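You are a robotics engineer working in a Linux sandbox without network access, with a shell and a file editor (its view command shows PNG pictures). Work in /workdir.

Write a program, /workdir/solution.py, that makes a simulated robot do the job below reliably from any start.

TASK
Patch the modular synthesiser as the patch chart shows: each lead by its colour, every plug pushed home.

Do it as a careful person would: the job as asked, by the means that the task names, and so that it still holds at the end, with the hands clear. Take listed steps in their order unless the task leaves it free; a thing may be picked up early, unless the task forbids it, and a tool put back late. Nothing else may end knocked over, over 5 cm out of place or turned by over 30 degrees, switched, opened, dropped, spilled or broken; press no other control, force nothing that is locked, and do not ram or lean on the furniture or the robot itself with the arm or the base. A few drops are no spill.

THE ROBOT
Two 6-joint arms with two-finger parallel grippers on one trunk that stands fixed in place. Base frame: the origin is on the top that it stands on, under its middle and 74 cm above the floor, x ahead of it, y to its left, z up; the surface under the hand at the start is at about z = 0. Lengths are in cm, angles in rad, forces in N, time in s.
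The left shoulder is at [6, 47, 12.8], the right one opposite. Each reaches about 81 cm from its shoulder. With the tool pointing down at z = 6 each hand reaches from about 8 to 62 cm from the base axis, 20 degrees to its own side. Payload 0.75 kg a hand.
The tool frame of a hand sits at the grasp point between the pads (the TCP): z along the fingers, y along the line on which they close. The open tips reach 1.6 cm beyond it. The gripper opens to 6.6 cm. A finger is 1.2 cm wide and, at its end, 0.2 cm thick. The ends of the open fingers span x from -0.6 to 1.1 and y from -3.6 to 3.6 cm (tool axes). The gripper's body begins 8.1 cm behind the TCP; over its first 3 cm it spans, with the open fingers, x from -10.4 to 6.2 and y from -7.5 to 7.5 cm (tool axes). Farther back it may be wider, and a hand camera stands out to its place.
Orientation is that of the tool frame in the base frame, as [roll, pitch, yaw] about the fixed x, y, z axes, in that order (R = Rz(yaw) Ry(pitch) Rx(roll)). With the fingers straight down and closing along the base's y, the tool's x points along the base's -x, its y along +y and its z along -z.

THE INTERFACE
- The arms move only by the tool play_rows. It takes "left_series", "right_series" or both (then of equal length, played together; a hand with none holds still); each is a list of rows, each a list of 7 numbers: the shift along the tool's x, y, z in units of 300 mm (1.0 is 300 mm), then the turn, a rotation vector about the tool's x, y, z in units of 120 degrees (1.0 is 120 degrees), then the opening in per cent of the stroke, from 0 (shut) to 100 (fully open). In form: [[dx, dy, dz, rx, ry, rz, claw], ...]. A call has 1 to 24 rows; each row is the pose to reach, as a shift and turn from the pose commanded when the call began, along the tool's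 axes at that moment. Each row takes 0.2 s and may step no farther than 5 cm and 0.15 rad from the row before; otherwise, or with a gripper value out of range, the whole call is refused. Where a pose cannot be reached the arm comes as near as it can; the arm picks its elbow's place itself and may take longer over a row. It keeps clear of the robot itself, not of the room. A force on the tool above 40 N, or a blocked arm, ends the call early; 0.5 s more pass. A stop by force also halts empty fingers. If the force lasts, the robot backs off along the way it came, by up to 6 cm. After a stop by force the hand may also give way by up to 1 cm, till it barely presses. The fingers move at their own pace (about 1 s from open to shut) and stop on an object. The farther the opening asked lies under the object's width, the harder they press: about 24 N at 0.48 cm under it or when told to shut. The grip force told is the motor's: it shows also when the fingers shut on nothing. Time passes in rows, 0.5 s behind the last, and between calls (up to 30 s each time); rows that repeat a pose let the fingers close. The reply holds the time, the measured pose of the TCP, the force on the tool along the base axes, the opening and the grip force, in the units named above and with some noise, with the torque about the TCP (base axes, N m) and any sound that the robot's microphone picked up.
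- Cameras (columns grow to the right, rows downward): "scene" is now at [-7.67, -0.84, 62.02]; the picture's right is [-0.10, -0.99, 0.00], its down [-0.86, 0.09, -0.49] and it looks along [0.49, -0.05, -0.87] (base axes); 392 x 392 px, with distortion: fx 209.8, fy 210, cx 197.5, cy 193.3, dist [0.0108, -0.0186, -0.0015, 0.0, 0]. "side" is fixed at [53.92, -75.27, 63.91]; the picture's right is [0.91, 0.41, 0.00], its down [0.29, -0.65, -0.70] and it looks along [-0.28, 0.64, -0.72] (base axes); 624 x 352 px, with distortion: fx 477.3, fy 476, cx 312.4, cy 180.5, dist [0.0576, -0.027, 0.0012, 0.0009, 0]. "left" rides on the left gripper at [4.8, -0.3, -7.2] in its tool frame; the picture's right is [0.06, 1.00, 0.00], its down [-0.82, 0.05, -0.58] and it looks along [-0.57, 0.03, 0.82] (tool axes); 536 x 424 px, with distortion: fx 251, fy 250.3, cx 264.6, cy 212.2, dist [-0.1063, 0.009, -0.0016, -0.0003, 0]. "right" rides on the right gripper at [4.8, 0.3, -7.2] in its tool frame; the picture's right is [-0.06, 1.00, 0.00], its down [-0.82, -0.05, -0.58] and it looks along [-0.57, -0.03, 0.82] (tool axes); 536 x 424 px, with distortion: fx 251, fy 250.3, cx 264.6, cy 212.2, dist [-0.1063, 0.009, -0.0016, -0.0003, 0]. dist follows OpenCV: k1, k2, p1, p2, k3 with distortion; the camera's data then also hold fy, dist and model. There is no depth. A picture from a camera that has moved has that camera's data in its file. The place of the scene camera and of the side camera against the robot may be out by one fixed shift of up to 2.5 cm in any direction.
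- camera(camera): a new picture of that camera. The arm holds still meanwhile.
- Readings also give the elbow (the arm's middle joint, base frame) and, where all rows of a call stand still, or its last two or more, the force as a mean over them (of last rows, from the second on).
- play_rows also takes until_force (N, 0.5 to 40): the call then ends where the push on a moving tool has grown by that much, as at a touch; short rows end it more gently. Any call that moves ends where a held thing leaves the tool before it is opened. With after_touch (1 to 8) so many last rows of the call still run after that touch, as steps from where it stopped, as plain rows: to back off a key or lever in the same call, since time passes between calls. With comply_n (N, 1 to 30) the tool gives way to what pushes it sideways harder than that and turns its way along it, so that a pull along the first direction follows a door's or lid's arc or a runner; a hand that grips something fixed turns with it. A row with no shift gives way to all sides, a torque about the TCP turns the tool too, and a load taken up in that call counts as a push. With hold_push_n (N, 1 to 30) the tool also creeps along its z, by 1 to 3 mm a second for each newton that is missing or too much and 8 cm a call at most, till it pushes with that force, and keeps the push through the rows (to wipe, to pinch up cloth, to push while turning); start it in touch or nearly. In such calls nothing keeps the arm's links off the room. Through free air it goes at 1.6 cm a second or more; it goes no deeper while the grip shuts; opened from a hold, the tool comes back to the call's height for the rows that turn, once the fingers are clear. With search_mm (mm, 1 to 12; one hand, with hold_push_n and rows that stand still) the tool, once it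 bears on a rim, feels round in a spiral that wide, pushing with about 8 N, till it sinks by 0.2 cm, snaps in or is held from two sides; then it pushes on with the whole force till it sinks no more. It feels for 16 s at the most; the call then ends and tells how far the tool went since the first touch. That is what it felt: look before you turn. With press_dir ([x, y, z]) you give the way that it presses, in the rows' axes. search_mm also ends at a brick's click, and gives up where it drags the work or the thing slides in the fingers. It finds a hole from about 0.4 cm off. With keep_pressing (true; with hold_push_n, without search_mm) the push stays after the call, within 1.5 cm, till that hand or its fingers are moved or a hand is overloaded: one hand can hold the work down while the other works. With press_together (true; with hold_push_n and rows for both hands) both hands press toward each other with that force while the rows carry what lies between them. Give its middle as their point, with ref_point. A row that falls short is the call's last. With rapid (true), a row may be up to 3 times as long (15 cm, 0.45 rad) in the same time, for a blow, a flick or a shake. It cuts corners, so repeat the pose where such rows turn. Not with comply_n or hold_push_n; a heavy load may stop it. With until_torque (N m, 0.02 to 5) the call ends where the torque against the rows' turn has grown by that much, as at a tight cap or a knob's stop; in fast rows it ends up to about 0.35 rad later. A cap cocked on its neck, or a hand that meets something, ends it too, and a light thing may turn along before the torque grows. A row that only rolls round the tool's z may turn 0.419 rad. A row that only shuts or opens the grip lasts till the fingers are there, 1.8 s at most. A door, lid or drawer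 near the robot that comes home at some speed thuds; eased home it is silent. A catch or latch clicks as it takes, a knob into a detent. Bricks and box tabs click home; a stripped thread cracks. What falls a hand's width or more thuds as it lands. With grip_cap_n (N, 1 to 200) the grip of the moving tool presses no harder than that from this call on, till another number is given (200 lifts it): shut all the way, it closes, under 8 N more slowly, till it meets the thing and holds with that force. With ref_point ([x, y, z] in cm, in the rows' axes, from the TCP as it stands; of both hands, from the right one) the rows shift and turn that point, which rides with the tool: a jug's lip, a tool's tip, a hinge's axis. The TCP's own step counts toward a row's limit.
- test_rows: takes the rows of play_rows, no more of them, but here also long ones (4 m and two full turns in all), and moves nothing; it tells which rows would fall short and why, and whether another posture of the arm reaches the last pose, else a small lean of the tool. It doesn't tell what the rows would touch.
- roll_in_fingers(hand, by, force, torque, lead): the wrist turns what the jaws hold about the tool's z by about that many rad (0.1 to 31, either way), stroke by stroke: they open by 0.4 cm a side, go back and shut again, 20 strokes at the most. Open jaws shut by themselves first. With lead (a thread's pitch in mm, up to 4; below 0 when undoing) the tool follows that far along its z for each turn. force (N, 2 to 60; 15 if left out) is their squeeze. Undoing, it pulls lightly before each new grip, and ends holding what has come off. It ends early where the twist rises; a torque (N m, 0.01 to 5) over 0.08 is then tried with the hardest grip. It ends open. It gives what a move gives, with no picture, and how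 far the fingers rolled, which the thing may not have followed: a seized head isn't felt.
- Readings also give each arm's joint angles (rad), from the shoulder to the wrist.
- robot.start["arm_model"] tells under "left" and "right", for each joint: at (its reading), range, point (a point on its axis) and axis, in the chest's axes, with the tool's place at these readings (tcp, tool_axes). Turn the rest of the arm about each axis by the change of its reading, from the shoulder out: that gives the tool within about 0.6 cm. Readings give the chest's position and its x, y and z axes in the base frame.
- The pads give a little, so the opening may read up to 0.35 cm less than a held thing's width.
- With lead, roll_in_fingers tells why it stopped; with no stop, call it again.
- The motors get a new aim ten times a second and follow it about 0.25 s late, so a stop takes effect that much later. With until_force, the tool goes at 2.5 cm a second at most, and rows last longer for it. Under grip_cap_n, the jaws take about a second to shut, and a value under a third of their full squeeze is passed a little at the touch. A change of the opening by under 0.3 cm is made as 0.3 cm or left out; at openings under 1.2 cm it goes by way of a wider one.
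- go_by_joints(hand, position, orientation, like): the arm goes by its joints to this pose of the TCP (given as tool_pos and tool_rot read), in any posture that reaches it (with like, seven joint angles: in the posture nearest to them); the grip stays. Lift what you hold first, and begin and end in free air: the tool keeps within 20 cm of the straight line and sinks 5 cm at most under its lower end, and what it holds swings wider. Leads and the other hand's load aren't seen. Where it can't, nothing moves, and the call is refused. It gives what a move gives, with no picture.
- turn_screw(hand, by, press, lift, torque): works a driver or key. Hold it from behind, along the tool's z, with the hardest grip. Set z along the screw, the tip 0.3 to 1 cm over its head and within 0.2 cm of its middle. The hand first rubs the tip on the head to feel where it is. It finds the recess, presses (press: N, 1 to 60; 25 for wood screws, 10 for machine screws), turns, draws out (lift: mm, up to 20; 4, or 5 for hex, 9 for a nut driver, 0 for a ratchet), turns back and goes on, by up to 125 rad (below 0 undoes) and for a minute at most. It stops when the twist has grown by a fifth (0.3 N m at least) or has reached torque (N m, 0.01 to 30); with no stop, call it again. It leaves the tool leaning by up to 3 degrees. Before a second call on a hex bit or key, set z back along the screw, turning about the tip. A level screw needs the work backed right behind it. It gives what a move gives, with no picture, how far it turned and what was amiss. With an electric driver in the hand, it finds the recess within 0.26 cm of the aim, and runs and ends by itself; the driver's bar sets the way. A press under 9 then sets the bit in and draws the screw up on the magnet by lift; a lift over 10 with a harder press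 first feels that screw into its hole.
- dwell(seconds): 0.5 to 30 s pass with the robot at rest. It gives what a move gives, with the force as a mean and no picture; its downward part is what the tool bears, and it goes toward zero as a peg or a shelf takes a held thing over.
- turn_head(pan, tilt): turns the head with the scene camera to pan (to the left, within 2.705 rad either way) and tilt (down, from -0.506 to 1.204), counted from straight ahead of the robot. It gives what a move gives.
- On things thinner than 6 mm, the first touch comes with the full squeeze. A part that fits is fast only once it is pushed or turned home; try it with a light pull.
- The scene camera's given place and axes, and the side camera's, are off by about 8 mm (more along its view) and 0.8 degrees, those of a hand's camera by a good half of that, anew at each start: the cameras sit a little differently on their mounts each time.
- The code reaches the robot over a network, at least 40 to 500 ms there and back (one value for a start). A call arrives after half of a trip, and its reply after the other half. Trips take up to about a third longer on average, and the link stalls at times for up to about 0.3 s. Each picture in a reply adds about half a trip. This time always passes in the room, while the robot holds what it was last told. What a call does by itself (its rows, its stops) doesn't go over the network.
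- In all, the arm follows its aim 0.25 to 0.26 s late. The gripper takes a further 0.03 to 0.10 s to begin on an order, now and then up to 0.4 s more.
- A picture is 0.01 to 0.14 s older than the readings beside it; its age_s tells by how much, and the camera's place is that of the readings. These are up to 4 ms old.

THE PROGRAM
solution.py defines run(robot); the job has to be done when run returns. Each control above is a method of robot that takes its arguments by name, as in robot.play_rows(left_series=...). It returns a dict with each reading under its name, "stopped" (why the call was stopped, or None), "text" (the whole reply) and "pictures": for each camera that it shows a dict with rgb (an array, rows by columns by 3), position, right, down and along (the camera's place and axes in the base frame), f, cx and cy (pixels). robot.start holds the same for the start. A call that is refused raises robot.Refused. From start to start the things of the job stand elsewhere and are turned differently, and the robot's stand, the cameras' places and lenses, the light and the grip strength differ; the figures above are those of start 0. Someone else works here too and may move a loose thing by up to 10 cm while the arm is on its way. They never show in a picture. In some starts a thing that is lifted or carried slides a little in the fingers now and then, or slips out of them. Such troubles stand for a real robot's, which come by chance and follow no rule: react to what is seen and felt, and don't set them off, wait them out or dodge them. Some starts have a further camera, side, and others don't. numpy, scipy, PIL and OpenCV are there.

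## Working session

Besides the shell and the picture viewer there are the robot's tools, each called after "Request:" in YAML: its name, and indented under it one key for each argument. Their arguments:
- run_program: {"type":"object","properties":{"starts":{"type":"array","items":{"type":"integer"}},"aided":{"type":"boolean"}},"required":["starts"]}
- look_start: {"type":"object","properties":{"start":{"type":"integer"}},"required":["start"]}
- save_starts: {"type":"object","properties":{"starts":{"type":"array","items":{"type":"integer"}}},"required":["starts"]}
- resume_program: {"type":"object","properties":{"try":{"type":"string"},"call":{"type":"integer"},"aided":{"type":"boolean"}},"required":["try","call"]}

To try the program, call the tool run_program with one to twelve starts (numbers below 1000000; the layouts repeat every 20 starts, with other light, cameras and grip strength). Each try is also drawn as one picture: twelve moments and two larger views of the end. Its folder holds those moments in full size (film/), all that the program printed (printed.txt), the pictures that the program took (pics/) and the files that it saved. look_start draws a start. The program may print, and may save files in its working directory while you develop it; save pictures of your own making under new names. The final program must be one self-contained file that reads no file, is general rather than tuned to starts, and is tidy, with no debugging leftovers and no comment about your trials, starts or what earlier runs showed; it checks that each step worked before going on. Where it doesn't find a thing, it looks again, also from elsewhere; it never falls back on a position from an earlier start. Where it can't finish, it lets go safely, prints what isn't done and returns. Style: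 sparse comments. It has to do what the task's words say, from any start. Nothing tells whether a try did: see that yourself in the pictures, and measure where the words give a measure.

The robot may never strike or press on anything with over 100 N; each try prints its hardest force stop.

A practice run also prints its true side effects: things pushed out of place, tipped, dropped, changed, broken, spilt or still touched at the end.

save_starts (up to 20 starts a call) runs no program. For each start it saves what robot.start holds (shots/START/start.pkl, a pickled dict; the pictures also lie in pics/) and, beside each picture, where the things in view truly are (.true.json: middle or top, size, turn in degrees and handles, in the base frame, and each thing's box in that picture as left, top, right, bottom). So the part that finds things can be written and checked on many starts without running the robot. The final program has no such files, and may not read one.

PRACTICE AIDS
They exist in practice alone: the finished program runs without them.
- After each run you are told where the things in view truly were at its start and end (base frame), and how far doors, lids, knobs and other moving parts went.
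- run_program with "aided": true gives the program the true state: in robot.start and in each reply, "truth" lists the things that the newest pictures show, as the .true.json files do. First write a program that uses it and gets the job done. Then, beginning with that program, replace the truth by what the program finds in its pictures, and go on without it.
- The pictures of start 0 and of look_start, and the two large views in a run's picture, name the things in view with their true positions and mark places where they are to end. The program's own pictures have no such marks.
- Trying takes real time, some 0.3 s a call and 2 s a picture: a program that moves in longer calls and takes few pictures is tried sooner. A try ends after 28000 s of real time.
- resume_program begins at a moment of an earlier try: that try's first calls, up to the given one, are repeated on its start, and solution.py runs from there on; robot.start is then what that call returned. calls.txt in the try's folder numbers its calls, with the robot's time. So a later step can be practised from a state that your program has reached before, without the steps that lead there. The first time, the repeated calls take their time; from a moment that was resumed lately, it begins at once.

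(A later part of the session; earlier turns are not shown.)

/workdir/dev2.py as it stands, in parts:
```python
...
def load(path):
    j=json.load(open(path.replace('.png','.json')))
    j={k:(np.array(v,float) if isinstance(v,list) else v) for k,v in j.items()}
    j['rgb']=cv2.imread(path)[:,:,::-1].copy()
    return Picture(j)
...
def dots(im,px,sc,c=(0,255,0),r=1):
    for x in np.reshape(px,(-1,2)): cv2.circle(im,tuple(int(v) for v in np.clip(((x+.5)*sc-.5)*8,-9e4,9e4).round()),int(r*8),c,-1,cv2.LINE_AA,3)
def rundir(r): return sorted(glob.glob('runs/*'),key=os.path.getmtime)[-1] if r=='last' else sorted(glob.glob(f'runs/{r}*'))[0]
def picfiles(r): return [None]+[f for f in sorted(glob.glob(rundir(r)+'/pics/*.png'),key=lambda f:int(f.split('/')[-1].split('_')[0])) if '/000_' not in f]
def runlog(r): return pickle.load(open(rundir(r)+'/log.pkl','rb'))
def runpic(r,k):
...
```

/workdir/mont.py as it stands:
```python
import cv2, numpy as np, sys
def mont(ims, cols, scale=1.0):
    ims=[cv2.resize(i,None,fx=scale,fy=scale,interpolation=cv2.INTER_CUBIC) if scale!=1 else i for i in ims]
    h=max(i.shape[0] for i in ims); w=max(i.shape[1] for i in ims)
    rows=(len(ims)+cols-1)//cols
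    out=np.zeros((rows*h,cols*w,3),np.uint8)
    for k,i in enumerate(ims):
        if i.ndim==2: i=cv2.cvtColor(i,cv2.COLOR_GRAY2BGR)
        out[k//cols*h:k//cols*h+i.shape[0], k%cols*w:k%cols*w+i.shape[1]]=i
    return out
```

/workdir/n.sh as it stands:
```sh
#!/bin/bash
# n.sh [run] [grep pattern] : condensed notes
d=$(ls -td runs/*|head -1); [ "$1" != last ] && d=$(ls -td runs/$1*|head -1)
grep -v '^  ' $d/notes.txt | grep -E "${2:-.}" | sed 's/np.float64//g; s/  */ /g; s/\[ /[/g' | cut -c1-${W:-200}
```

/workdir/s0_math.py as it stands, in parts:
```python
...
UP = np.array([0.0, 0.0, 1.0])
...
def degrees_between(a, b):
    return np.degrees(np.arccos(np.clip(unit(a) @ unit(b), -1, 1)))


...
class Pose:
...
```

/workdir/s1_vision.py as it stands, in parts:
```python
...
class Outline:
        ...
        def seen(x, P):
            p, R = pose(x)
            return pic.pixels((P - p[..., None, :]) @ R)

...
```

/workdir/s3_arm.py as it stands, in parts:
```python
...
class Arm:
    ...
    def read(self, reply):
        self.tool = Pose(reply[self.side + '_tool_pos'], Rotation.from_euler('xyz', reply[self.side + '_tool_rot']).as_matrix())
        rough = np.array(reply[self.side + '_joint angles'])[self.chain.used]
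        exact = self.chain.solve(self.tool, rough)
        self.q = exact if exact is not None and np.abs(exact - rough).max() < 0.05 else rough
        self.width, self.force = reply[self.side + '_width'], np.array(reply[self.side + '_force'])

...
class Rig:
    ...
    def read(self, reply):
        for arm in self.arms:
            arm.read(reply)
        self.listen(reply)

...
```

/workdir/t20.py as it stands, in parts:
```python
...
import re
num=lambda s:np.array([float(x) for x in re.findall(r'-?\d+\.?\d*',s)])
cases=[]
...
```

Request:
run_program:
  starts: [46,47,48,49,50,51,52,53,54,55,56,61]
  aided: true

```text
start 46: the program ran to its end; ended at 1002 s after 654 calls; force stops 0; side effects: none; picture: runs/025_start46/film.png
truly, at the start (base frame, cm): red synth lead middle [21.9, 16.8, 0.2]; red plug middle [15.2, 21.1, 0.5], turned 71.0 degrees; red plug middle [14.0, 17.6, 0.5], turned 71.0 degrees; yellow synth lead middle [31.3, -27.9, 0.2]; yellow plug middle [23.8, -25.5, 0.5], turned 85.0 degrees; yellow plug middle [23.5, -29.1, 0.5], turned 85.0 degrees; blue synth lead middle [46.8, 27.8, 0.2]; blue plug middle [39.6, 30.9, 0.5], turned 80.0 degrees; blue plug middle [39.0, 27.4, 0.5], turned 80.0 degrees; green synth lead middle [45.1, -32.4, 0.2]; green plug middle [37.2, -33.0, 0.5], turned 107.0 degrees; green plug middle [38.3, -36.4, 0.5], turned 107.0 degrees; purple synth lead middle [59.8, 15.9, 0.2]; purple plug middle [52.2, 13.7, 0.5], turned 120.0 degrees; purple plug middle [54.0, 10.5, 0.5], turned 119.0 degrees; modular synthesiser middle [31.8, -3.2, 3.1], turned -111.0 degrees
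truly, at the end (base frame, cm): red synth lead middle [34.1, 7.4, 13.3]; red plug middle [34.7, 3.8, 6.1], turned -178.0 degrees; red plug middle [36.5, 8.6, 6.1], turned 7.0 degrees; yellow synth lead middle [32.5, 4.5, 13.3]; yellow plug middle [32.6, 10.1, 6.1], turned 85.0 degrees; yellow plug middle [32.8, -0.9, 6.1], turned 59.0 degrees; blue synth lead middle [29.8, -0.5, 8.9]; blue plug middle [31.0, -5.6, 6.1], turned 178.0 degrees; blue plug middle [30.7, 5.4, 6.1], turned 16.0 degrees; green synth lead middle [28.0, -7.6, 12.8]; green plug middle [29.2, -10.4, 6.1], turned 126.0 degrees; green plug middle [27.1, -4.1, 6.1], turned -7.0 degrees; purple synth lead middle [28.5, -4.2, 13.2]; purple plug middle [28.9, 0.6, 6.1], turned 86.0 degrees; purple plug middle [25.3, -8.8, 6.1], turned 102.0 degrees; teal block middle [37.1, -47.8, 3.8], turned -93.0 degrees
Setback: the plug is not home.
All leads are patched.

start 47: the program ran to its end; ended at 796 s after 490 calls; force stops 0; side effects: none; picture: runs/025_start47/film.png
truly, at the start (base frame, cm): red synth lead middle [23.1, 18.6, 0.2]; red plug middle [15.7, 21.7, 0.5], turned 81.0 degrees; red plug middle [15.2, 18.1, 0.5], turned 81.0 degrees; yellow synth lead middle [18.8, -17.2, 0.2]; yellow plug middle [13.2, -11.4, 0.5], turned 71.0 degrees; yellow plug middle [12.0, -14.8, 0.5], turned 71.0 degrees; blue synth lead middle [33.5, 32.7, 0.2]; blue plug middle [25.6, 33.8, 0.5], turned 95.0 degrees; blue plug middle [26.0, 30.2, 0.5], turned 95.0 degrees; green synth lead middle [38.8, -30.1, 0.2]; green plug middle [31.1, -31.6, 0.5], turned 114.0 degrees; green plug middle [32.6, -34.9, 0.5], turned 114.0 degrees; purple synth lead middle [50.7, 17.6, 0.2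]; purple plug middle [44.2, 22.2, 0.5], turned 68.0 degrees; purple plug middle [42.8, 18.8, 0.5], turned 68.0 degrees; modular synthesiser middle [31.7, -2.6, 3.1], turned -105.0 degrees
truly, at the end (base frame, cm): red synth lead middle [37.9, 6.3, 11.6]; red plug middle [35.1, 9.7, 6.1], turned 123.0 degrees; red plug middle [33.8, 4.7, 6.1], turned 56.0 degrees; yellow synth lead middle [34.0, 4.9, 12.3]; yellow plug middle [31.0, 10.7, 6.1], turned 71.0 degrees; yellow plug middle [32.5, -0.2, 6.1], turned 76.0 degrees; blue synth lead middle [29.0, 0.0, 12.8]; blue plug middle [31.2, -5.1, 6.1], turned 169.0 degrees; blue plug middle [29.7, 5.8, 6.1], turned 50.0 degrees; green synth lead middle [31.0, -7.0, 12.8]; green plug middle [27.1, -4.0, 6.1], turned 71.0 degrees; green plug middle [29.9, -10.0, 6.1], turned 71.0 degrees; purple synth lead middle [26.2, -3.6, 13.2]; purple plug middle [25.8, -8.9, 6.1], turned 166.0 degrees; purple plug middle [28.4, 0.9, 6.1], turned 20.0 degrees; teal block middle [37.1, -47.8, 3.8], turned -93.0 degrees
All leads are patched.

start 48: the program ran to its end; ended at 908 s after 559 calls; force stops 0; side effects: none; picture: runs/025_start48/film.png
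truly, at the start (base frame, cm): red synth lead middle [21.0, 21.7, 0.2]; red plug middle [13.7, 18.5, 0.5], turned 127.0 degrees; red plug middle [15.9, 15.6, 0.5], turned 127.0 degrees; yellow synth lead middle [22.3, -21.7, 0.2]; yellow plug middle [14.4, -21.4, 0.5], turned 101.0 degrees; yellow plug middle [15.1, -25.0, 0.5], turned 101.0 degrees; blue synth lead middle [34.9, 32.0, 0.2]; blue plug middle [27.4, 29.6, 0.5], turned 121.0 degrees; blue plug middle [29.2, 26.5, 0.5], turned 121.0 degrees; green synth lead middle [42.2, -32.4, 0.2]; green plug middle [35.2, -28.9, 0.5], turned 86.0 degrees; green plug middle [35.0, -32.5, 0.5], turned 86.0 degrees; purple synth lead middle [56.2, 16.0, 0.2]; purple plug middle [48.8, 18.6, 0.5], turned 84.0 degrees; purple plug middle [48.4, 15.0, 0.5], turned 84.0 degrees; modular synthesiser middle [32.9, -1.2, 3.1], turned -89.0 degrees
truly, at the end (base frame, cm): red synth lead middle [36.2, 9.1, 12.1]; red plug middle [32.9, 11.5, 6.1], turned 85.0 degrees; red plug middle [32.9, 6.4, 6.1], turned 101.0 degrees; yellow synth lead middle [22.3, -21.7, 0.2]; yellow plug middle [14.4, -21.4, 0.5], turned 101.0 degrees; yellow plug middle [15.1, -25.0, 0.5], turned 101.0 degrees; blue synth lead middle [32.1, 1.5, 13.1]; blue plug middle [28.7, 6.3, 6.1], turned 95.0 degrees; blue plug middle [33.0, -3.8, 6.1], turned 100.0 degrees; green synth lead middle [33.2, -6.8, 12.7]; green plug middle [28.8, -3.8, 6.1], turned 63.0 degrees; green plug middle [33.1, -8.9, 6.1], turned 86.0 degrees; purple synth lead middle [31.4, -3.8, 12.5]; purple plug middle [28.8, 1.2, 6.1], turned 97.0 degrees; purple plug middle [28.9, -8.9, 6.1], turned 99.0 degrees; modular synthesiser middle [32.9, -1.2, 3.1], turned -89.0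 degrees
Setback: the plug is not where it was.
Setback: the plug is not where it was.
Setback: the plug is not where it was.
Setback: the plug is not where it was.
Setback: the plug is not where it was.
Setback: the plug is not where it was.
Setback: the plug is not where it was.
Setback: the plug is not where it was.
Setback: the plug is not where it was.
Setback: the plug is not where it was.
Setback: the plug is not where it was.
Setback: the plug is not where it was.
Setback: the plug is not where it was.
Setback: the plug is not where it was.
Setback: the plug is not where it was.
RuntimeError: too many setbacks

start 49: the program ran to its end; ended at 770 s after 522 calls; force stops 0; side effects: none; picture: runs/025_start49/film.png
truly, at the start (base frame, cm): red synth lead middle [23.7, 15.5, 0.2]; red plug middle [15.7, 16.2, 0.5], turned 99.0 degrees; red plug middle [16.3, 12.6, 0.5], turned 99.0 degrees; yellow synth lead middle [36.2, -25.9, 0.2]; yellow plug middle [28.5, -24.1, 0.5], turned 89.0 degrees; yellow plug middle [28.4, -27.7, 0.5], turned 89.0 degrees; blue synth lead middle [28.1, 32.2, 0.2]; blue plug middle [20.3, 30.9, 0.5], turned 113.0 degrees; blue plug middle [21.7, 27.5, 0.5], turned 113.0 degrees; green synth lead middle [39.7, -37.4, 0.2]; green plug middle [31.8, -36.4, 0.5], turned 96.0 degrees; green plug middle [32.2, -40.0, 0.5], turned 96.0 degrees; purple synth lead middle [58.1, 16.6, 0.2]; purple plug middle [50.6, 19.4, 0.5], turned 83.0 degrees; purple plug middle [50.2, 15.8, 0.5], turned 83.0 degrees; modular synthesiser middle [34.5, -4.0, 3.1], turned -92.0 degrees
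truly, at the end (base frame, cm): red synth lead middle [34.5, 6.4, 13.6]; red plug middle [34.8, 3.6, 6.1], turned 177.0 degrees; red plug middle [35.0, 8.7, 6.1], turned 55.0 degrees; yellow synth lead middle [33.3, 3.8, 13.3]; yellow plug middle [30.8, 8.9, 6.1], turned 80.0 degrees; yellow plug middle [34.7, -1.4, 6.1], turned 86.0 degrees; blue synth lead middle [33.4, -1.2, 13.2]; blue plug middle [30.6, 3.8, 6.1], turned 110.0 degrees; blue plug middle [34.5, -6.5, 6.1], turned 82.0 degrees; green synth lead middle [32.5, -9.3, 13.5]; green plug middle [34.3, -11.6, 6.1], turned 136.0 degrees; green plug middle [30.3, -6.3, 6.1], turned 2.0 degrees; purple synth lead middle [31.4, -6.2, 13.3]; purple plug middle [30.5, -1.3, 6.1], turned 94.0 degrees; purple plug middle [30.1, -11.5, 6.1], turned 99.0 degrees; teal block middle [37.1, -47.8, 3.8], turned -93.0 degrees
Setback: the plug is not where it was.
All leads are patched.

start 50: the program ran to its end; ended at 957 s after 565 calls; force stops 0; side effects: none; picture: runs/025_start50/film.png
truly, at the start (base frame, cm): red synth lead middle [19.5, 20.1, 0.3]; red plug middle [11.5, 19.7, 0.5], turned 106.0 degrees; red plug middle [12.5, 16.3, 0.5], turned 106.0 degrees; yellow synth lead middle [34.5, -15.9, 0.3]; yellow plug middle [27.1, -18.6, 0.5], turned 123.0 degrees; yellow plug middle [29.1, -21.6, 0.5], turned 123.0 degrees; blue synth lead middle [43.2, 34.3, 0.2]; blue plug middle [37.2, 39.4, 0.5], turned 63.0 degrees; blue plug middle [35.6, 36.2, 0.5], turned 62.0 degrees; green synth lead middle [40.3, -26.7, 0.2]; green plug middle [32.5, -25.8, 0.5], turned 96.0 degrees; green plug middle [32.9, -29.4, 0.5], turned 96.0 degrees; purple synth lead middle [52.3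, 22.3, 0.2]; purple plug middle [45.7, 26.6, 0.5], turned 70.0 degrees; purple plug middle [44.5, 23.2, 0.5], turned 70.0 degrees; modular synthesiser middle [31.2, 3.6, 3.1], turned -85.0 degrees
truly, at the end (base frame, cm): red synth lead middle [29.7, 14.2, 13.5]; red plug middle [30.2, 16.2, 6.1], turned 126.0 degrees; red plug middle [30.6, 11.1, 6.1], turned 65.0 degrees; yellow synth lead middle [27.7, 10.9, 13.3]; yellow plug middle [26.0, 15.8, 6.3], turned 135.0 degrees; yellow plug middle [31.1, 6.1, 6.1], turned 68.0 degrees; blue synth lead middle [28.5, 5.4, 13.2]; blue plug middle [31.5, 1.0, 6.1], turned 179.0 degrees; blue plug middle [26.4, 10.8, 6.1], turned 59.0 degrees; green synth lead middle [29.7, -2.0, 13.5]; green plug middle [32.0, -4.0, 6.1], turned 138.0 degrees; green plug middle [27.3, 0.7, 6.1], turned -7.0 degrees; purple synth lead middle [28.2, 0.8, 13.3]; purple plug middle [26.9, 5.7, 6.1], turned 100.0 degrees; purple plug middle [27.8, -4.4, 6.1], turned 96.0 degrees; teal block middle [37.1, -42.8, 3.8], turned -93.0 degrees
All leads are patched.

start 51: the program ran to its end; ended at 965 s after 590 calls; force stops 0; side effects: none; picture: runs/025_start51/film.png
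truly, at the start (base frame, cm): red synth lead middle [26.9, 25.4, 0.2]; red plug middle [19.5, 28.1, 0.5], turned 83.0 degrees; red plug middle [19.1, 24.6, 0.5], turned 83.0 degrees; yellow synth lead middle [24.8, -12.0, 0.2]; yellow plug middle [18.5, -7.4, 0.5], turned 67.0 degrees; yellow plug middle [17.0, -10.7, 0.5], turned 67.0 degrees; blue synth lead middle [47.1, 33.2, 0.2]; blue plug middle [39.3, 34.5, 0.5], turned 94.0 degrees; blue plug middle [39.5, 30.9, 0.5], turned 94.0 degrees; green synth lead middle [31.1, -30.1, 0.2]; green plug middle [23.5, -28.1, 0.5], turned 88.0 degrees; green plug middle [23.4, -31.7, 0.5], turned 88.0 degrees; purple synth lead middle [53.5, 26.8, 0.2]; purple plug middle [45.6, 26.8, 0.5], turned 103.0 degrees; purple plug middle [46.4, 23.3, 0.5], turned 103.0 degrees; modular synthesiser middle [36.1, 3.0, 3.1], turned -87.0 degrees
truly, at the end (base frame, cm): red synth lead middle [32.3, 14.4, 9.5]; red plug middle [35.9, 10.6, 6.1], turned -166.0 degrees; red plug middle [35.6, 15.7, 6.1], turned 50.0 degrees; yellow synth lead middle [33.6, 10.8, 13.3]; yellow plug middle [31.4, 15.5, 6.1], turned 104.0 degrees; yellow plug middle [36.1, 5.5, 6.1], turned 86.0 degrees; blue synth lead middle [34.0, 4.9, 13.2]; blue plug middle [36.3, 0.5, 6.1], turned -165.0 degrees; blue plug middle [31.7, 10.4, 6.1], turned 51.0 degrees; green synth lead middle [35.3, -1.4, 12.4]; green plug middle [36.6, -4.6, 6.1], turned 138.0 degrees; green plug middle [32.1, 0.3, 6.1], turned -12.0 degrees; purple synth lead middle [33.8, 0.5, 13.0]; purple plug middle [31.9, 5.3, 6.1], turned 106.0 degrees; purple plug middle [32.3, -4.8, 6.1], turned 96.0 degrees; teal block middle [37.1, -42.8, 3.8], turned -93.0 degrees
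Setback: the plug is not where it was.
All leads are patched.

start 52: the program ran to its end; ended at 848 s after 499 calls; force stops 0; side effects: none; picture: runs/025_start52/film.png
truly, at the start (base frame, cm): red synth lead middle [33.9, 18.3, 0.2]; red plug middle [26.6, 21.4, 0.5], turned 80.0 degrees; red plug middle [26.0, 17.9, 0.5], turned 80.0 degrees; yellow synth lead middle [18.6, -19.3, 0.2]; yellow plug middle [10.7, -21.0, 0.5], turned 129.0 degrees; yellow plug middle [13.0, -23.8, 0.5], turned 129.0 degrees; blue synth lead middle [51.2, 31.4, 0.2]; blue plug middle [43.3, 31.3, 0.5], turned 104.0 degrees; blue plug middle [44.1, 27.8, 0.5], turned 104.0 degrees; green synth lead middle [35.1, -29.9, 0.2]; green plug middle [27.3, -28.8, 0.5], turned 95.0 degrees; green plug middle [27.6, -32.4, 0.5], turned 95.0 degrees; purple synth lead middle [56.2, 16.7, 0.2]; purple plug middle [49.5, 20.9, 0.5], turned 71.0 degrees; purple plug middle [48.3, 17.5, 0.5], turned 71.0 degrees; modular synthesiser middle [30.6, -2.9, 3.1], turned -113.0 degrees
truly, at the end (base frame, cm): red synth lead middle [32.1, 8.9, 10.1]; red plug middle [35.6, 8.8, 6.1], turned 90.0 degrees; red plug middle [33.7, 4.1, 6.1], turned 96.0 degrees; yellow synth lead middle [32.9, 4.4, 13.1]; yellow plug middle [31.8, 10.4, 6.1], turned 49.0 degrees; yellow plug middle [31.7, -0.6, 6.1], turned 73.0 degrees; blue synth lead middle [31.7, 0.0, 12.8]; blue plug middle [29.8, 5.7, 6.1], turned 85.0 degrees; blue plug middle [29.7, -5.3, 6.1], turned 93.0 degrees; green synth lead middle [29.1, -7.0, 13.0]; green plug middle [25.9, -3.6, 6.1], turned 100.0 degrees; green plug middle [27.8, -10.0, 6.2], turned 60.0 degrees; purple synth lead middle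 [28.1, -4.4, 12.5]; purple plug middle [27.8, 1.0, 6.1], turned 81.0 degrees; purple plug middle [23.9, -8.3, 6.1], turned 96.0 degrees; teal block middle [37.1, -47.8, 3.8], turned -93.0 degrees
All leads are patched.

start 53: the program ran to its end; ended at 1168 s after 792 calls; force stops 0; side effects: none; picture: runs/025_start53/film.png
truly, at the start (base frame, cm): red synth lead middle [33.2, 24.3, 0.2]; red plug middle [25.3, 24.8, 0.5], turned 100.0 degrees; red plug middle [25.9, 21.2, 0.5], turned 100.0 degrees; yellow synth lead middle [27.0, -16.8, 0.2]; yellow plug middle [19.6, -14.2, 0.5], turned 84.0 degrees; yellow plug middle [19.2, -17.8, 0.5], turned 84.0 degrees; blue synth lead middle [36.2, 29.4, 0.2]; blue plug middle [28.6, 31.5, 0.5], turned 88.0 degrees; blue plug middle [28.5, 27.9, 0.5], turned 88.0 degrees; green synth lead middle [38.5, -33.3, 0.2]; green plug middle [30.9, -31.4, 0.5], turned 89.0 degrees; green plug middle [30.8, -35.0, 0.5], turned 89.0 degrees; purple synth lead middle [50.6, 17.9, 0.2]; purple plug middle [43.3, 21.0, 0.5], turned 80.0 degrees; purple plug middle [42.7, 17.5, 0.5], turned 80.0 degrees; modular synthesiser middle [36.6, -3.4, 3.1], turned -98.0 degrees
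truly, at the end (base frame, cm): red synth lead middle [40.6, 7.5, 12.2]; red plug middle [38.7, 10.6, 6.1], turned 85.0 degrees; red plug middle [36.5, 6.1, 6.1], turned 51.0 degrees; yellow synth lead middle [36.9, 9.1, 9.7]; yellow plug middle [35.0, 12.5, 6.1], turned -121.0 degrees; yellow plug middle [34.2, 1.5, 6.1], turned -77.0 degrees; blue synth lead middle [31.7, 2.2, 13.1]; blue plug middle [32.0, -3.0, 6.1], turned 158.0 degrees; blue plug middle [32.7, 7.9, 6.1], turned 39.0 degrees; green synth lead middle [31.4, -5.0, 12.8]; green plug middle [28.2, -1.2, 6.1], turned 95.0 degrees; green plug middle [29.7, -7.6, 6.1], turned 46.0 degrees; purple synth lead middle [29.2, -1.4, 13.3]; purple plug middle [30.5, 3.4, 6.1], turned 93.0 degrees; purple plug middle [26.0, -5.7, 6.1], turned 48.0 degrees; teal block middle [37.1, -47.8, 3.8], turned -93.0 degrees
Setback: the panel is not made out.
Setback: the panel is not made out.
Setback: the panel is not made out.
Setback: the held plug is not made out.
Setback: no plug hangs where it can be taken.
Setback: no plug hangs where it can be taken.
All leads are patched.

start 54: the program ran to its end; ended at 853 s after 521 calls; force stops 0; side effects: none; picture: runs/025_start54/film.png
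truly, at the start (base frame, cm): red synth lead middle [35.7, 21.9, 0.2]; red plug middle [28.8, 25.8, 0.5], turned 74.0 degrees; red plug middle [27.8, 22.3, 0.5], turned 74.0 degrees; yellow synth lead middle [27.5, -21.2, 0.2]; yellow plug middle [19.7, -20.6, 0.5], turned 99.0 degrees; yellow plug middle [20.2, -24.2, 0.5], turned 99.0 degrees; blue synth lead middle [44.1, 36.5, 0.2]; blue plug middle [36.7, 33.8, 0.5], turned 123.0 degrees; blue plug middle [38.7, 30.8, 0.5], turned 123.0 degrees; green synth lead middle [30.6, -32.3, 0.2]; green plug middle [23.3, -29.3, 0.5], turned 81.0 degrees; green plug middle [22.7, -32.8, 0.5], turned 81.0 degrees; purple synth lead middle [54.7, 21.4, 0.2]; purple plug middle [48.5, 26.4, 0.5], turned 64.0 degrees; purple plug middle [47.0, 23.1, 0.5], turned 64.0 degrees; modular synthesiser middle [37.7, 1.1, 3.1], turned -90.0 degrees
truly, at the end (base frame, cm): red synth lead middle [40.9, 11.7, 12.3]; red plug middle [37.8, 13.8, 6.1], turned 97.0 degrees; red plug middle [37.8, 8.7, 6.1], turned 97.0 degrees; yellow synth lead middle [35.7, 8.8, 13.3]; yellow plug middle [33.6, 13.8, 6.1], turned 81.0 degrees; yellow plug middle [37.8, 3.7, 6.1], turned 77.0 degrees; blue synth lead middle [36.1, 3.7, 13.4]; blue plug middle [33.6, 8.7, 6.1], turned 101.0 degrees; blue plug middle [37.8, -1.4, 6.1], turned 102.0 degrees; green synth lead middle [34.9, -4.7, 13.4]; green plug middle [37.8, -6.5, 6.1], turned 129.0 degrees; green plug middle [33.6, -1.4, 6.1], turned -10.0 degrees; purple synth lead middle [32.4, -1.3, 13.0]; purple plug middle [33.6, -6.5, 6.1], turned 173.0 degrees; purple plug middle [33.6, 3.6, 6.1], turned 41.0 degrees; teal block middle [37.1, -42.8, 3.8], turned -93.0 degrees
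All leads are patched.

start 55: the program ran to its end; ended at 985 s after 603 calls; force stops 1, the hardest at 40 N; side effects: none; picture: runs/025_start55/film.png
truly, at the start (base frame, cm): red synth lead middle [25.0, 9.7, 0.2]; red plug middle [18.4, 14.1, 0.5], turned 70.0 degrees; red plug middle [17.2, 10.7, 0.5], turned 70.0 degrees; yellow synth lead middle [21.4, -21.4, 0.2]; yellow plug middle [15.1, -16.5, 0.5], turned 65.0 degrees; yellow plug middle [13.6, -19.8, 0.5], turned 65.0 degrees; blue synth lead middle [36.9, 26.2, 0.2]; blue plug middle [29.4, 28.7, 0.5], turned 85.0 degrees; blue plug middle [29.1, 25.1, 0.5], turned 85.0 degrees; green synth lead middle [34.3, -36.0, 0.2]; green plug middle [28.3, -30.8, 0.5], turned 62.0 degrees; green plug middle [26.7, -34.0, 0.5], turned 62.0 degrees; purple synth lead middle [51.6, 22.1, 0.2]; purple plug middle [43.7, 22.5, 0.5], turned 100.0 degrees; purple plug middle [44.3, 18.9, 0.5], turned 100.0 degrees; modular synthesiser middle [35.7, -3.9, 3.1], turned -78.0 degrees
truly, at the end (base frame, cm): red synth lead middle [29.9, 5.4, 11.1]; red plug middle [33.0, 3.0, 6.1], turned 146.0 degrees; red plug middle [31.7, 7.9, 6.1], turned 79.0 degrees; yellow synth lead middle [30.7, 2.5, 13.3]; yellow plug middle [27.7, 6.8, 6.1], turned 104.0 degrees; yellow plug middle [34.4, -1.9, 6.1], turned 91.0 degrees; blue synth lead middle [32.9, -3.5, 11.6]; blue plug middle [35.8, -6.8, 6.1], turned -174.0 degrees; blue plug middle [29.0, 1.9, 6.1], turned 53.0 degrees; green synth lead middle [32.9, -11.7, 8.8]; green plug middle [37.1, -11.7, 6.1], turned 131.0 degrees; green plug middle [31.7, -7.9, 6.1], turned -4.0 degrees; purple synth lead middle [33.1, -7.4, 13.1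]; purple plug middle [30.3, -3.0, 6.1], turned 124.0 degrees; purple plug middle [33.0, -12.8, 6.1], turned 90.0 degrees; teal block middle [37.1, -47.8, 3.8], turned -93.0 degrees
Setback: the plug is not home.
All leads are patched.

start 56: the program ran to its end; ended at 770 s after 487 calls; force stops 0; side effects: none; picture: runs/025_start56/film.png
truly, at the start (base frame, cm): red synth lead middle [28.6, 19.1, 0.2]; red plug middle [21.9, 23.3, 0.5], turned 71.0 degrees; red plug middle [20.7, 19.9, 0.5], turned 71.0 degrees; yellow synth lead middle [23.6, -17.9, 0.2]; yellow plug middle [15.8, -15.7, 0.5], turned 103.0 degrees; yellow plug middle [16.6, -19.2, 0.5], turned 103.0 degrees; blue synth lead middle [47.6, 26.0, 0.2]; blue plug middle [40.4, 28.9, 0.5], turned 77.0 degrees; blue plug middle [39.6, 25.4, 0.5], turned 77.0 degrees; green synth lead middle [32.0, -32.1, 0.2]; green plug middle [24.5, -29.5, 0.5], turned 84.0 degrees; green plug middle [24.2, -33.1, 0.5], turned 84.0 degrees; purple synth lead middle [54.4, 21.0, 0.2]; purple plug middle [46.8, 23.4, 0.5], turned 85.0 degrees; purple plug middle [46.5, 19.8, 0.5], turned 85.0 degrees; modular synthesiser middle [34.7, -2.4, 3.1], turned -114.0 degrees
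truly, at the end (base frame, cm): red synth lead middle [39.1, 7.0, 13.7]; red plug middle [37.9, 4.6, 6.1], turned -179.0 degrees; red plug middle [39.9, 9.2, 6.1], turned 21.0 degrees; yellow synth lead middle [35.7, 5.7, 13.3]; yellow plug middle [35.8, -0.1, 6.1], turned 134.0 degrees; yellow plug middle [36.0, 10.9, 6.1], turned -59.0 degrees; blue synth lead middle [34.3, 0.8, 13.3]; blue plug middle [34.0, 6.3, 6.1], turned 85.0 degrees; blue plug middle [33.8, -4.7, 6.1], turned 93.0 degrees; green synth lead middle [30.5, -6.4, 13.6]; green plug middle [31.8, -9.4, 6.1], turned 127.0 degrees; green plug middle [29.9, -3.0, 6.1], turned -16.0 degrees; purple synth lead middle [29.0, -2.5, 13.1]; purple plug middle [27.9, -7.7, 6.1], turned 177.0 degrees; purple plug middle [32.0, 1.6, 6.1], turned 16.0 degrees; teal block middle [37.1, -47.8, 3.8], turned -93.0 degrees
All leads are patched.

start 61: the program ran to its end; ended at 979 s after 637 calls; force stops 0; side effects: none; picture: runs/025_start61/film.png
truly, at the start (base frame, cm): red synth lead middle [40.8, 23.0, 0.2]; red plug middle [33.0, 21.4, 0.5], turned 115.0 degrees; red plug middle [34.6, 18.1, 0.5], turned 115.0 degrees; yellow synth lead middle [19.8, -18.8, 0.2]; yellow plug middle [12.2, -20.9, 0.5], turned 119.0 degrees; yellow plug middle [14.0, -24.1, 0.5], turned 119.0 degrees; blue synth lead middle [32.4, 20.8, 0.6]; blue plug middle [24.9, 22.9, 0.5], turned 86.0 degrees; blue plug middle [24.6, 19.3, 0.5], turned 86.0 degrees; green synth lead middle [47.2, -33.1, 0.2]; green plug middle [42.7, -29.2, 0.5], turned 73.0 degrees; green plug middle [41.6, -32.7, 0.5], turned 73.0 degrees; purple synth lead middle [57.2, 17.1, 0.2]; purple plug middle [49.4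, 18.1, 0.5], turned 96.0 degrees; purple plug middle [49.7, 14.6, 0.5], turned 95.0 degrees; modular synthesiser middle [32.6, -3.9, 3.1], turned -102.0 degrees
truly, at the end (base frame, cm): red synth lead middle [38.0, 5.6, 11.7]; red plug middle [35.5, 9.1, 6.1], turned 35.0 degrees; red plug middle [33.8, 4.3, 6.1], turned 123.0 degrees; yellow synth lead middle [29.6, 5.4, 8.4]; yellow plug middle [32.2, -0.5, 6.1], turned 104.0 degrees; yellow plug middle [31.5, 10.5, 6.1], turned 2.0 degrees; blue synth lead middle [31.8, 0.2, 13.1]; blue plug middle [29.9, 5.6, 6.1], turned 84.0 degrees; blue plug middle [30.6, -5.3, 6.1], turned 112.0 degrees; green synth lead middle [29.6, -7.2, 11.9]; green plug middle [26.6, -4.0, 6.1], turned 88.0 degrees; green plug middle [29.0, -10.1, 6.1], turned 94.0 degrees; purple synth lead middle [29.2, -4.6, 12.4]; purple plug middle [28.2, 0.8, 6.1], turned 72.0 degrees; purple plug middle [25.1, -8.8, 6.1], turned 94.0 degrees; teal block middle [37.1, -47.8, 3.8], turned -93.0 degrees
Setback: the plug is not home.
Setback: the hanging plug was missed.
Setback: a move was cut short: stopped in row 4 (left hand): the held thing left the tool; the commanded pose is now the measured one.
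All leads are patched.
```

```bash
cd /workdir; W=150 ./n.sh 025_start48 'lying|closer|pinch|SETBACK' | sed -n 7,26p;  W=150 ./n.sh 025_start49 'closer|SETBACK' | grep -B2 -A2 SETB;  W=150 ./n.sh 025_start51 'closer|SETBACK' | grep -B2 -A2 SETB; grep -h closer runs/025*/notes.txt | awk '{print $NF}' | sort -n | tr '\n' ' '
```

```text
[17 p9] pinched 0.83 [-2. 3.7 18.1] [-0.19 0.2 0.12]
[121 p40] lying [19.81 -20.29 0.63] [-0.98 -0.17 -0. ] [[(0.76)], [(0.96)]]
[121 p40] lying [20.24 -24.16 0.58] [-0.99 -0.17 0. ] [[(0.78)], [(0.96)]]
[121 p40] lying [140.78 39.99 1.4 ] [-0.65 0.76 -0.03] [[(0.2571428571428572)], [(0.5671007865265861)]]
[121 p40] lying [-9. -2.73 0.68] [0.11 -0.99 0. ] [[(0.0)], [(0.0)]]
[121 p40] pinch right 1 0
[123 p41] closer [20.16 -20.52 0.18] [-0.98 -0.17 0. ] 0.36
[123 p41] SETBACK the plug is not where it was
[129 p43] lying [19.73 -20.28 0.66] [-0.98 -0.18 -0.01] [[(0.82)], [(0.96)]]
[129 p43] lying [20.22 -24.16 0.59] [-0.99 -0.17 0. ] [[(0.72)], [(0.96)]]
[129 p43] lying [56.17 62.55 0.51] [0.63 0.78 0. ] [[(0.0)], [(0.0)]]
[129 p43] lying [57.29 66.78 0.51] [0.68 0.73 0. ] [[(0.0)], [(0.0)]]
[129 p43] lying [138.71 37.61 -0.41] [0.91 -0.41 -0.02] [[(0.2571428571428572)], [(0.37142857142857144)]]
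[129 p43] pinch right 1 0
[131 p44] closer [20.58 -24.9 0.18] [-0.99 -0.16 0. ] 0.38
[131 p44] SETBACK the plug is not where it was
[137 p46] lying [19.88 -20.25 0.57] [-0.98 -0.18 -0. ] [[(0.76)], [(0.9)]]
[137 p46] lying [20.23 -24.13 0.57] [-0.99 -0.16 -0.01] [[(0.76)], [(0.96)]]
[137 p46] lying [139.75 40.37 1.3 ] [-0.22 0.98 -0.05] [[(0.14285714285714288)], [(0.712411448656038)]]
[137 p46] lying [273.53 -247.65 14.69] [-0.79 0.61 0.02] [[(0.42)], [(0.020010146279000964)]]
[114 p39] closer [28.18 -27.49 0.4 ] [-1. 0.03 -0.05] 0.82
[216 p69] closer [24.89 29.52 0.38] [-0.94 -0.35 0.08] 0.18
[216 p69] SETBACK the plug is not where it was
[224 p72] closer [20.38 31.37 0.98] [-0.92 -0.39 -0.03] 0.96
[226 p73] closer [20.4 31.25 0.64] [-0.92 -0.39 -0.04] 1.0
[13 p8] closer [16.94 20.34 0.52] [-0.98 0.22 -0.03] 0.0
[13 p8] SETBACK the plug is not where it was
[21 p11] closer [19.38 23.36 0.74] [-0.98 0.2 -0.05] 1.0
[23 p12] closer [19.34 23.6 0.13] [-0.97 0.21 -0.07] 0.98
0.0 0.18 0.26 0.28 0.3 0.32 0.34 0.36 0.36 0.36 0.36 0.38 0.38 0.38 0.38 0.4 0.4 0.76 0.76 0.78 0.78 0.78 0.8 0.8 0.8 0.82 0.82 0.82 0.84 0.85 0.86 0.86 0.86 0.87 0.88 0.88 0.88 0.9 0.9 0.9 0.9 0.9 0.9 0.91 0.91 0.92 0.92 0.92 0.92 0.92 0.92 0.94 0.94 0.94 0.94 0.94 0.94 0.94 0.94 0.94 0.94 0.94 0.95 0.96 0.96 0.96 0.96 0.96 0.96 0.96 0.96 0.96 0.97 0.98 0.98 0.98 0.98 0.98 0.98 0.98 0.98 0.98 0.98 0.98 0.98 0.98 0.98 0.98 0.98 0.98 0.98 0.98 0.98 0.99 0.99 1.0 1.0 1.0 1.0 1.0 1.0 1.0 1.0 1.0 1.0 1.0 1.0 1.0 1.0 1.0 1.0 1.0 1.0 1.0 1.0 1.0 1.0 1.0 1.0 1.0 1.0 1.0 1.0 1.0 1.0 1.01 1.01 1.01 1.01 1.02 1.02 1.02 1.03 1.03 1.04 1.04 1.05 1.09 1.1 
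```

```bash
cd /workdir && cat > multi.py <<'E'
exec(open('dev2.py').read())
# multi.py cols scale run:k run:k ...
ims=[]; sc=float(sys.argv[2]); logs={}
for a in sys.argv[3:]:
    r,ks=a.split(':'); r=r.replace('_','_start'); F=picfiles(r)
    if r not in logs: logs[r]=runlog(r)
    for part in ks.split(','):
      q=[int(x) for x in part.split('-')]
      for k in range(q[0],q[-1]+1):
        i=cv2.imread(F[k]); i=cv2.resize((255*(i/255.)**0.75).astype('uint8'),None,fx=sc,fy=sc,interpolation=cv2.INTER_CUBIC if sc>1 else cv2.INTER_AREA)
        for e in logs[r]:
            if 'marks' in e and e['pic']==k and not os.environ.get('RAW'): dots(i,e['marks'][0],sc,e['marks'][1],.6)
        cv2.putText(i,f"{r[-2:]} p{k} {F[k].split('_')[-1][:-4]}",(4,16),0,0.55,(0,255,255),1); ims.append(i)
cv2.imwrite('v/a.png',mont(ims,int(sys.argv[1])))
E
python3 multi.py 4 0.85 025_48:40,41,44 025_49:68,69 025_51:6-8
```

```text
(no output)
```

View /workdir/v/a.png

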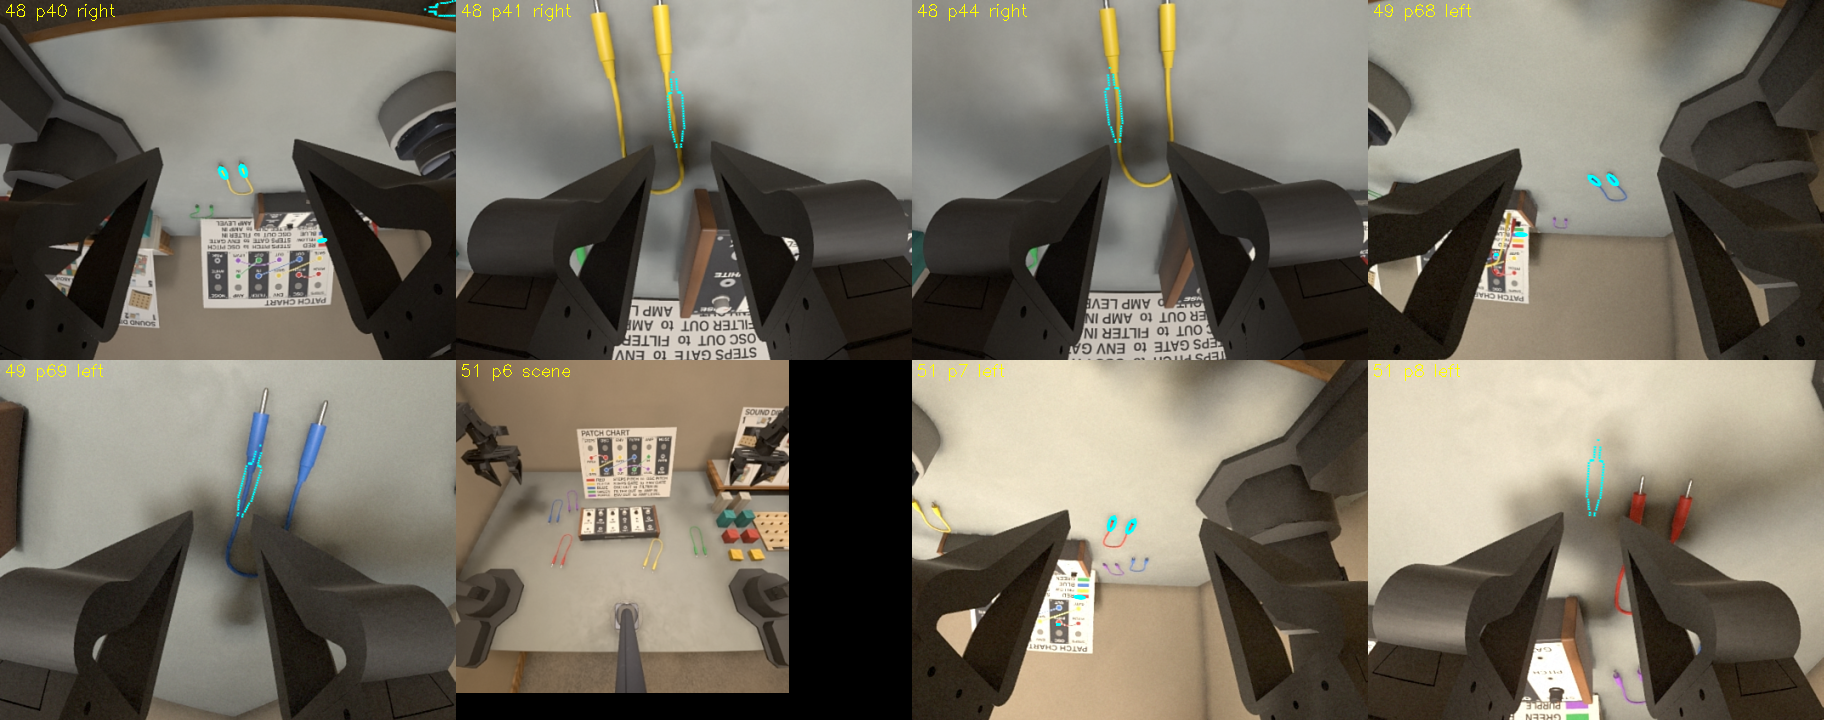

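```bash
cd /workdir && cat > ly.py <<'E'
exec(open('dev2.py').read())
import re
np.set_printoptions(precision=1,sign=' ')
num=lambda s:np.array([float(x) for x in re.findall(r'-?\d+\.?\d*',s)])
for d in sorted(sum([glob.glob(f'runs/{r}*') for r in sys.argv[1:]],[])):
    looks={e['pic']:e for e in pickle.load(open(d+'/log.pkl','rb')) if 'look' in e}; seen=set(); out=[]
    for l in open(d+'/notes.txt'):
        l=l.replace('np.float64','')
        if '] lying' not in l and '] closer' not in l: continue
        k=int(l.split('] ')[0].split(' p')[1]); v=num(l.split('] ',1)[1])
        if k in seen or v[6:].max()<.7 or np.abs(v[:2]).max()>65: continue
        seen.add(k); P=np.array([t['centre'] for t in looks[k]['truth'] if 'plug' in t['name'] and t['centre'][2]<2] or [[99,99,99]])
        c=v[:3]+v[3:6]*.2; e=(c-P)[:,:2]; e=e[np.linalg.norm(e,axis=1).argmin()]; T=Pose(*looks[k]['tool'])
        if 'lying' in l: out.append(f"\n{d[-2:]} p{k} {looks[k]['look'][0]} tool {T.p} {degrees_between(T.R[:,2],-UP):.0f} err {e}")
        else: out.append(f' {np.linalg.norm(e):.1f}')
    print(''.join(out[:18]),end='')
E
python3 ly.py 025 | cut -c1-75 | paste - -; W=200 ./n.sh 025_start48 fingers;  W=200 ./n.sh 025_start51 'fingers|lying'| head -9
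```

```text
	46 p7 l tool [  2.   19.1  14.9] 16 err [ 0.2 -0.4] 0.2 0.1
46 p47 r tool [ 25.  -27.9  16.7] 29 err [-0.3 -0. ] 0.0 0.0	46 p84 l tool [ 31.4  27.3  14.9] 0 err [-0.1 -0.2] 0.1 0.1
46 p113 r tool [ 34.7 -33.   16. ] 15 err [-0.2  0. ] 0.1 0.0	46 p162 l tool [ 44.7  13.4  14.5] 1 err [ 0.2 -0.3] 0.1 0.2
47 p7 l tool [ 13.1  20.4  16.1] 15 err [-0.6 -0.6] 0.6 0.6	47 p34 r tool [  5.1 -13.9  15.1] 1 err [ 0.6 -0.1] 0.1 0.3
47 p62 l tool [ 27.2  32.3  16.3] 30 err [-0.  -0.4] 0.5 0.4	47 p89 r tool [ 27.8 -31.5  15.8] 15 err [-0.4 -0.3] 0.1 0.0
47 p118 l tool [ 36.8  20.5  14.9] 0 err [ 0.  -0.5] 0.4 0.3	48 p7 l tool [  8.4  16.4  14.8] 1 err [ 0.9  0.4] 0.6 0.6
48 p40 r tool [ -8.4 -22.8  14.8] 31 err [ 5.2  1.1]	48 p43 r tool [ -8.5 -22.7  14.9] 31 err [ 5.1  1.1]
48 p46 r tool [ -8.4 -22.8  14.9] 31 err [ 5.3  1.1]	48 p50 r tool [ -8.5 -22.7  15. ] 31 err [ 4.9  1.1]
48 p53 r tool [ -8.6 -22.7  15.2] 31 err [ 5.1  1.1]	48 p56 r tool [ -8.6 -22.7  14.9] 31 err [ 5.1  1. ]
48 p60 r tool [ -8.3 -22.9  15.1] 31 err [ 5.2  1.1]	48 p63 r tool [ -8.5 -22.7  15.1] 31 err [ 5.1  1.1]
48 p66 r tool [ -8.4 -22.8  14.9] 31 err [ 5.   1.1]	48 p70 l tool [ 25.6  26.9  16. ] 15 err [ 0.1  0.6] 0.5 0.4
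48 p101 r tool [ 31.7 -30.5  16.4] 14 err [-0.  -1.5] 0.5 0.3	49 p7 l tool [  7.4  14.4  14.9] 1 err [ 0.7  1.1] 0.8 0.7
49 p37 r tool [ 26.1 -25.8  16.1] 15 err [-0.9  1.2] 0.7 0.5	49 p71 l tool [-5.8 27.2 15.2] 31 err [ 4.2  0.8] 0.4 0.3
49 p101 r tool [ 29.9 -35.5  16. ] 15 err [-0.8  1.3] 0.7 0.4	49 p130 l tool [ 41.2  16.4  14.8] 0 err [ 0.2  1.2] 0.5 0.4
50 p7 l tool [  4.7  17.1  14.7] 1 err [ 0.2 -0.4] 0.4 0.4	50 p37 r tool [ 19.9 -19.2  15.2] 1 err [ 1.6 -0.4] 0.5 0.2
50 p73 l tool [ 33.8  37.2  15.8] 15 err [ 0.2  0.6] 0.3 0.1	50 p103 r tool [ 27.9 -27.2  15.9] 15 err [ 0.2 -0.9] 0.4 0.2
50 p135 l tool [ 37.9  24.3  15.1] 0 err [ 0.6  0.3] 0.6 0.2	51 p7 l tool [-7.9 24.2 15. ] 31 err [-2.2 -4.3]
51 p10 l tool [-8.  24.2 15.1] 31 err [-1.6 -0.8] 1.2 1.0	51 p48 r tool [ 10.6 -10.2  14.5] 1 err [ 1.1 -0.1] 0.6 0.3
51 p82 l tool [ 34.2  33.   15.7] 15 err [ 0.7 -0.2] 0.4 0.3	51 p113 r tool [ 25.2 -30.8  16.5] 30 err [ 0.1 -0.5] 0.3 0.2
51 p145 l tool [ 36.9  23.6  15.1] 0 err [ 1.6 -1.2] 0.5 0.4	52 p7 l tool [ 20.2  19.6  14.8] 1 err [ 0.   0.3] 0.4 0.2
52 p34 r tool [ -3.  -20.4  15. ] 16 err [-2.3 -0.8] 1.2 0.6	52 p62 l tool [ 36.9  29.8  14.9] 0 err [-0.2  0.3] 0.3 0.2
52 p93 r tool [ 23.5 -28.9  15.6] 15 err [-1.8 -0.2] 0.6 0.4	52 p125 l tool [ 42.   17.1  15. ] 0 err [ 0.1  0.3] 0.2 0.1
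53 p7 l tool [ 22.1  22.6  15.6] 15 err [-1.3  0.4] 0.6 0.3	53 p40 r tool [ 12.6 -16.2  14.9] 1 err [-0.  -1.2] 1.7 1.5
53 p66 r tool [-11.  -19.4  15.2] 1 err [-1.4  2.8] 2.4 2.3	53 p106 l tool [ 12.5  14.8  14.9] 1 err [-0.4  1.5] 0.6 0.5
53 p147 l tool [ 24.6  28.7  16. ] 15 err [-1.1  0.2] 0.6 0.4	53 p184 r tool [ 27.7 -30.8  16. ] 15 err [ 0.6  0.9] 0.7 0.7
54 p7 l tool [ 24.8  22.3  15.9] 15 err [-0.6 -1.4] 1.1 0.9	54 p34 r tool [ 15.5 -22.6  15.7] 14 err [ 0.1  0.3] 0.1 0.2
54 p64 l tool [ 31.   30.8  15. ] 0 err [-0.1 -1.2] 0.9 0.6	54 p93 r tool [ 22.2 -31.6  16.2] 30 err [-0.4  0.4] 0.4 0.3
54 p122 l tool [ 28.5   9.1  14.8] 15 err [-0.4 -2.9] 0.7 0.5	55 p7 l tool [  9.7  13.   15. ] 1 err [-0.2 -0.5] 0.4 0.4
55 p46 r tool [  7.3 -17.9  14.9] 1 err [ 0.7 -0.3] 0.5 0.2	55 p85 l tool [ 25.   25.7  15.8] 15 err [-0.2 -0.2] 0.2 0.2
55 p114 r tool [ 28.7 -31.4  16.4] 30 err [-0.  -0.7] 0.2 0.2	55 p143 l tool [ 35.3  21.8  15.4] 1 err [ 0.7 -0.4] 0.3 0.2
56 p7 l tool [ 17.1  21.4  15.8] 15 err [ 0.8  0. ] 0.5 0.3	56 p34 r tool [  9.  -16.1  14.9] 1 err [-0.   0.9] 0.8 0.8
56 p61 l tool [ 31.4  27.5  14.8] 0 err [ 0.4  0.1] 0.4 0.2	56 p90 r tool [ 26.2 -30.1  16.5] 30 err [-0.1  0.7] 0.6 0.4
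56 p120 l tool [ 38.   20.   15.1] 0 err [ 0.9 -0.1] 0.5 0.2	61 p7 l tool [ 24.5  21.8  15. ] 1 err [-2.1 -1.9] 1.4 0.9
61 p38 r tool [-13.1 -22.4  15. ] 31 err [-2.7 -2.7] 1.0 0.6	61 p85 l tool [ 28.9  26.2  15. ] 1 err [-1.9 -2.9] 1.1 0.7
61 p114 r tool [ 33.  -29.8  14.8] 0 err [-1.4  0.6] 0.7 0.5	61 p163 l tool [ 40.8  17.8  14.9] 0 err [-1.3 -2.4] 0.9 0.6
[1 p1] fingers left 0.94 [0.22 0.04 -0.08]
[2 p2] fingers right 0.75 [0.44 -0.05 -0.48]
[7 p5] fingers right 0.87 [0.45 -0.06 -0.46]
[1 p1] fingers left 0.84 [1.02 0.04 -0.27]
[2 p2] fingers right 0.89 [0.28 -0.19 -1.02]
[7 p5] fingers right 0.93 [0.29 -0.2 -0.99]
[11 p7] lying [17.12 20.29 0.4 ] [-0.98 0.21 -0.03] [[(0.74)], [(0.96)]]
[11 p7] lying [17.49 23.74 0.52] [-0.97 0.22 -0.03] [[(0.76)], [(0.96)]]
[11 p7] lying [104.93 -2.91 1.23] [0.02 -1. -0.04] [[(0.48)], [(0.48111152911066163)]]
[11 p7] lying [328.8 -78.78 13.58] [-0.97 0.24 0.01] [[(0.58)], [(0.48)]]
[19 p10] lying [17.73 23.76 0.34] [-0.98 0.21 -0.03] [[(0.78)], [(0.96)]]
[19 p10] lying [17.07 20.28 0.45] [-0.98 0.2 -0.02] [[(0.72)], [(0.9)]]
```

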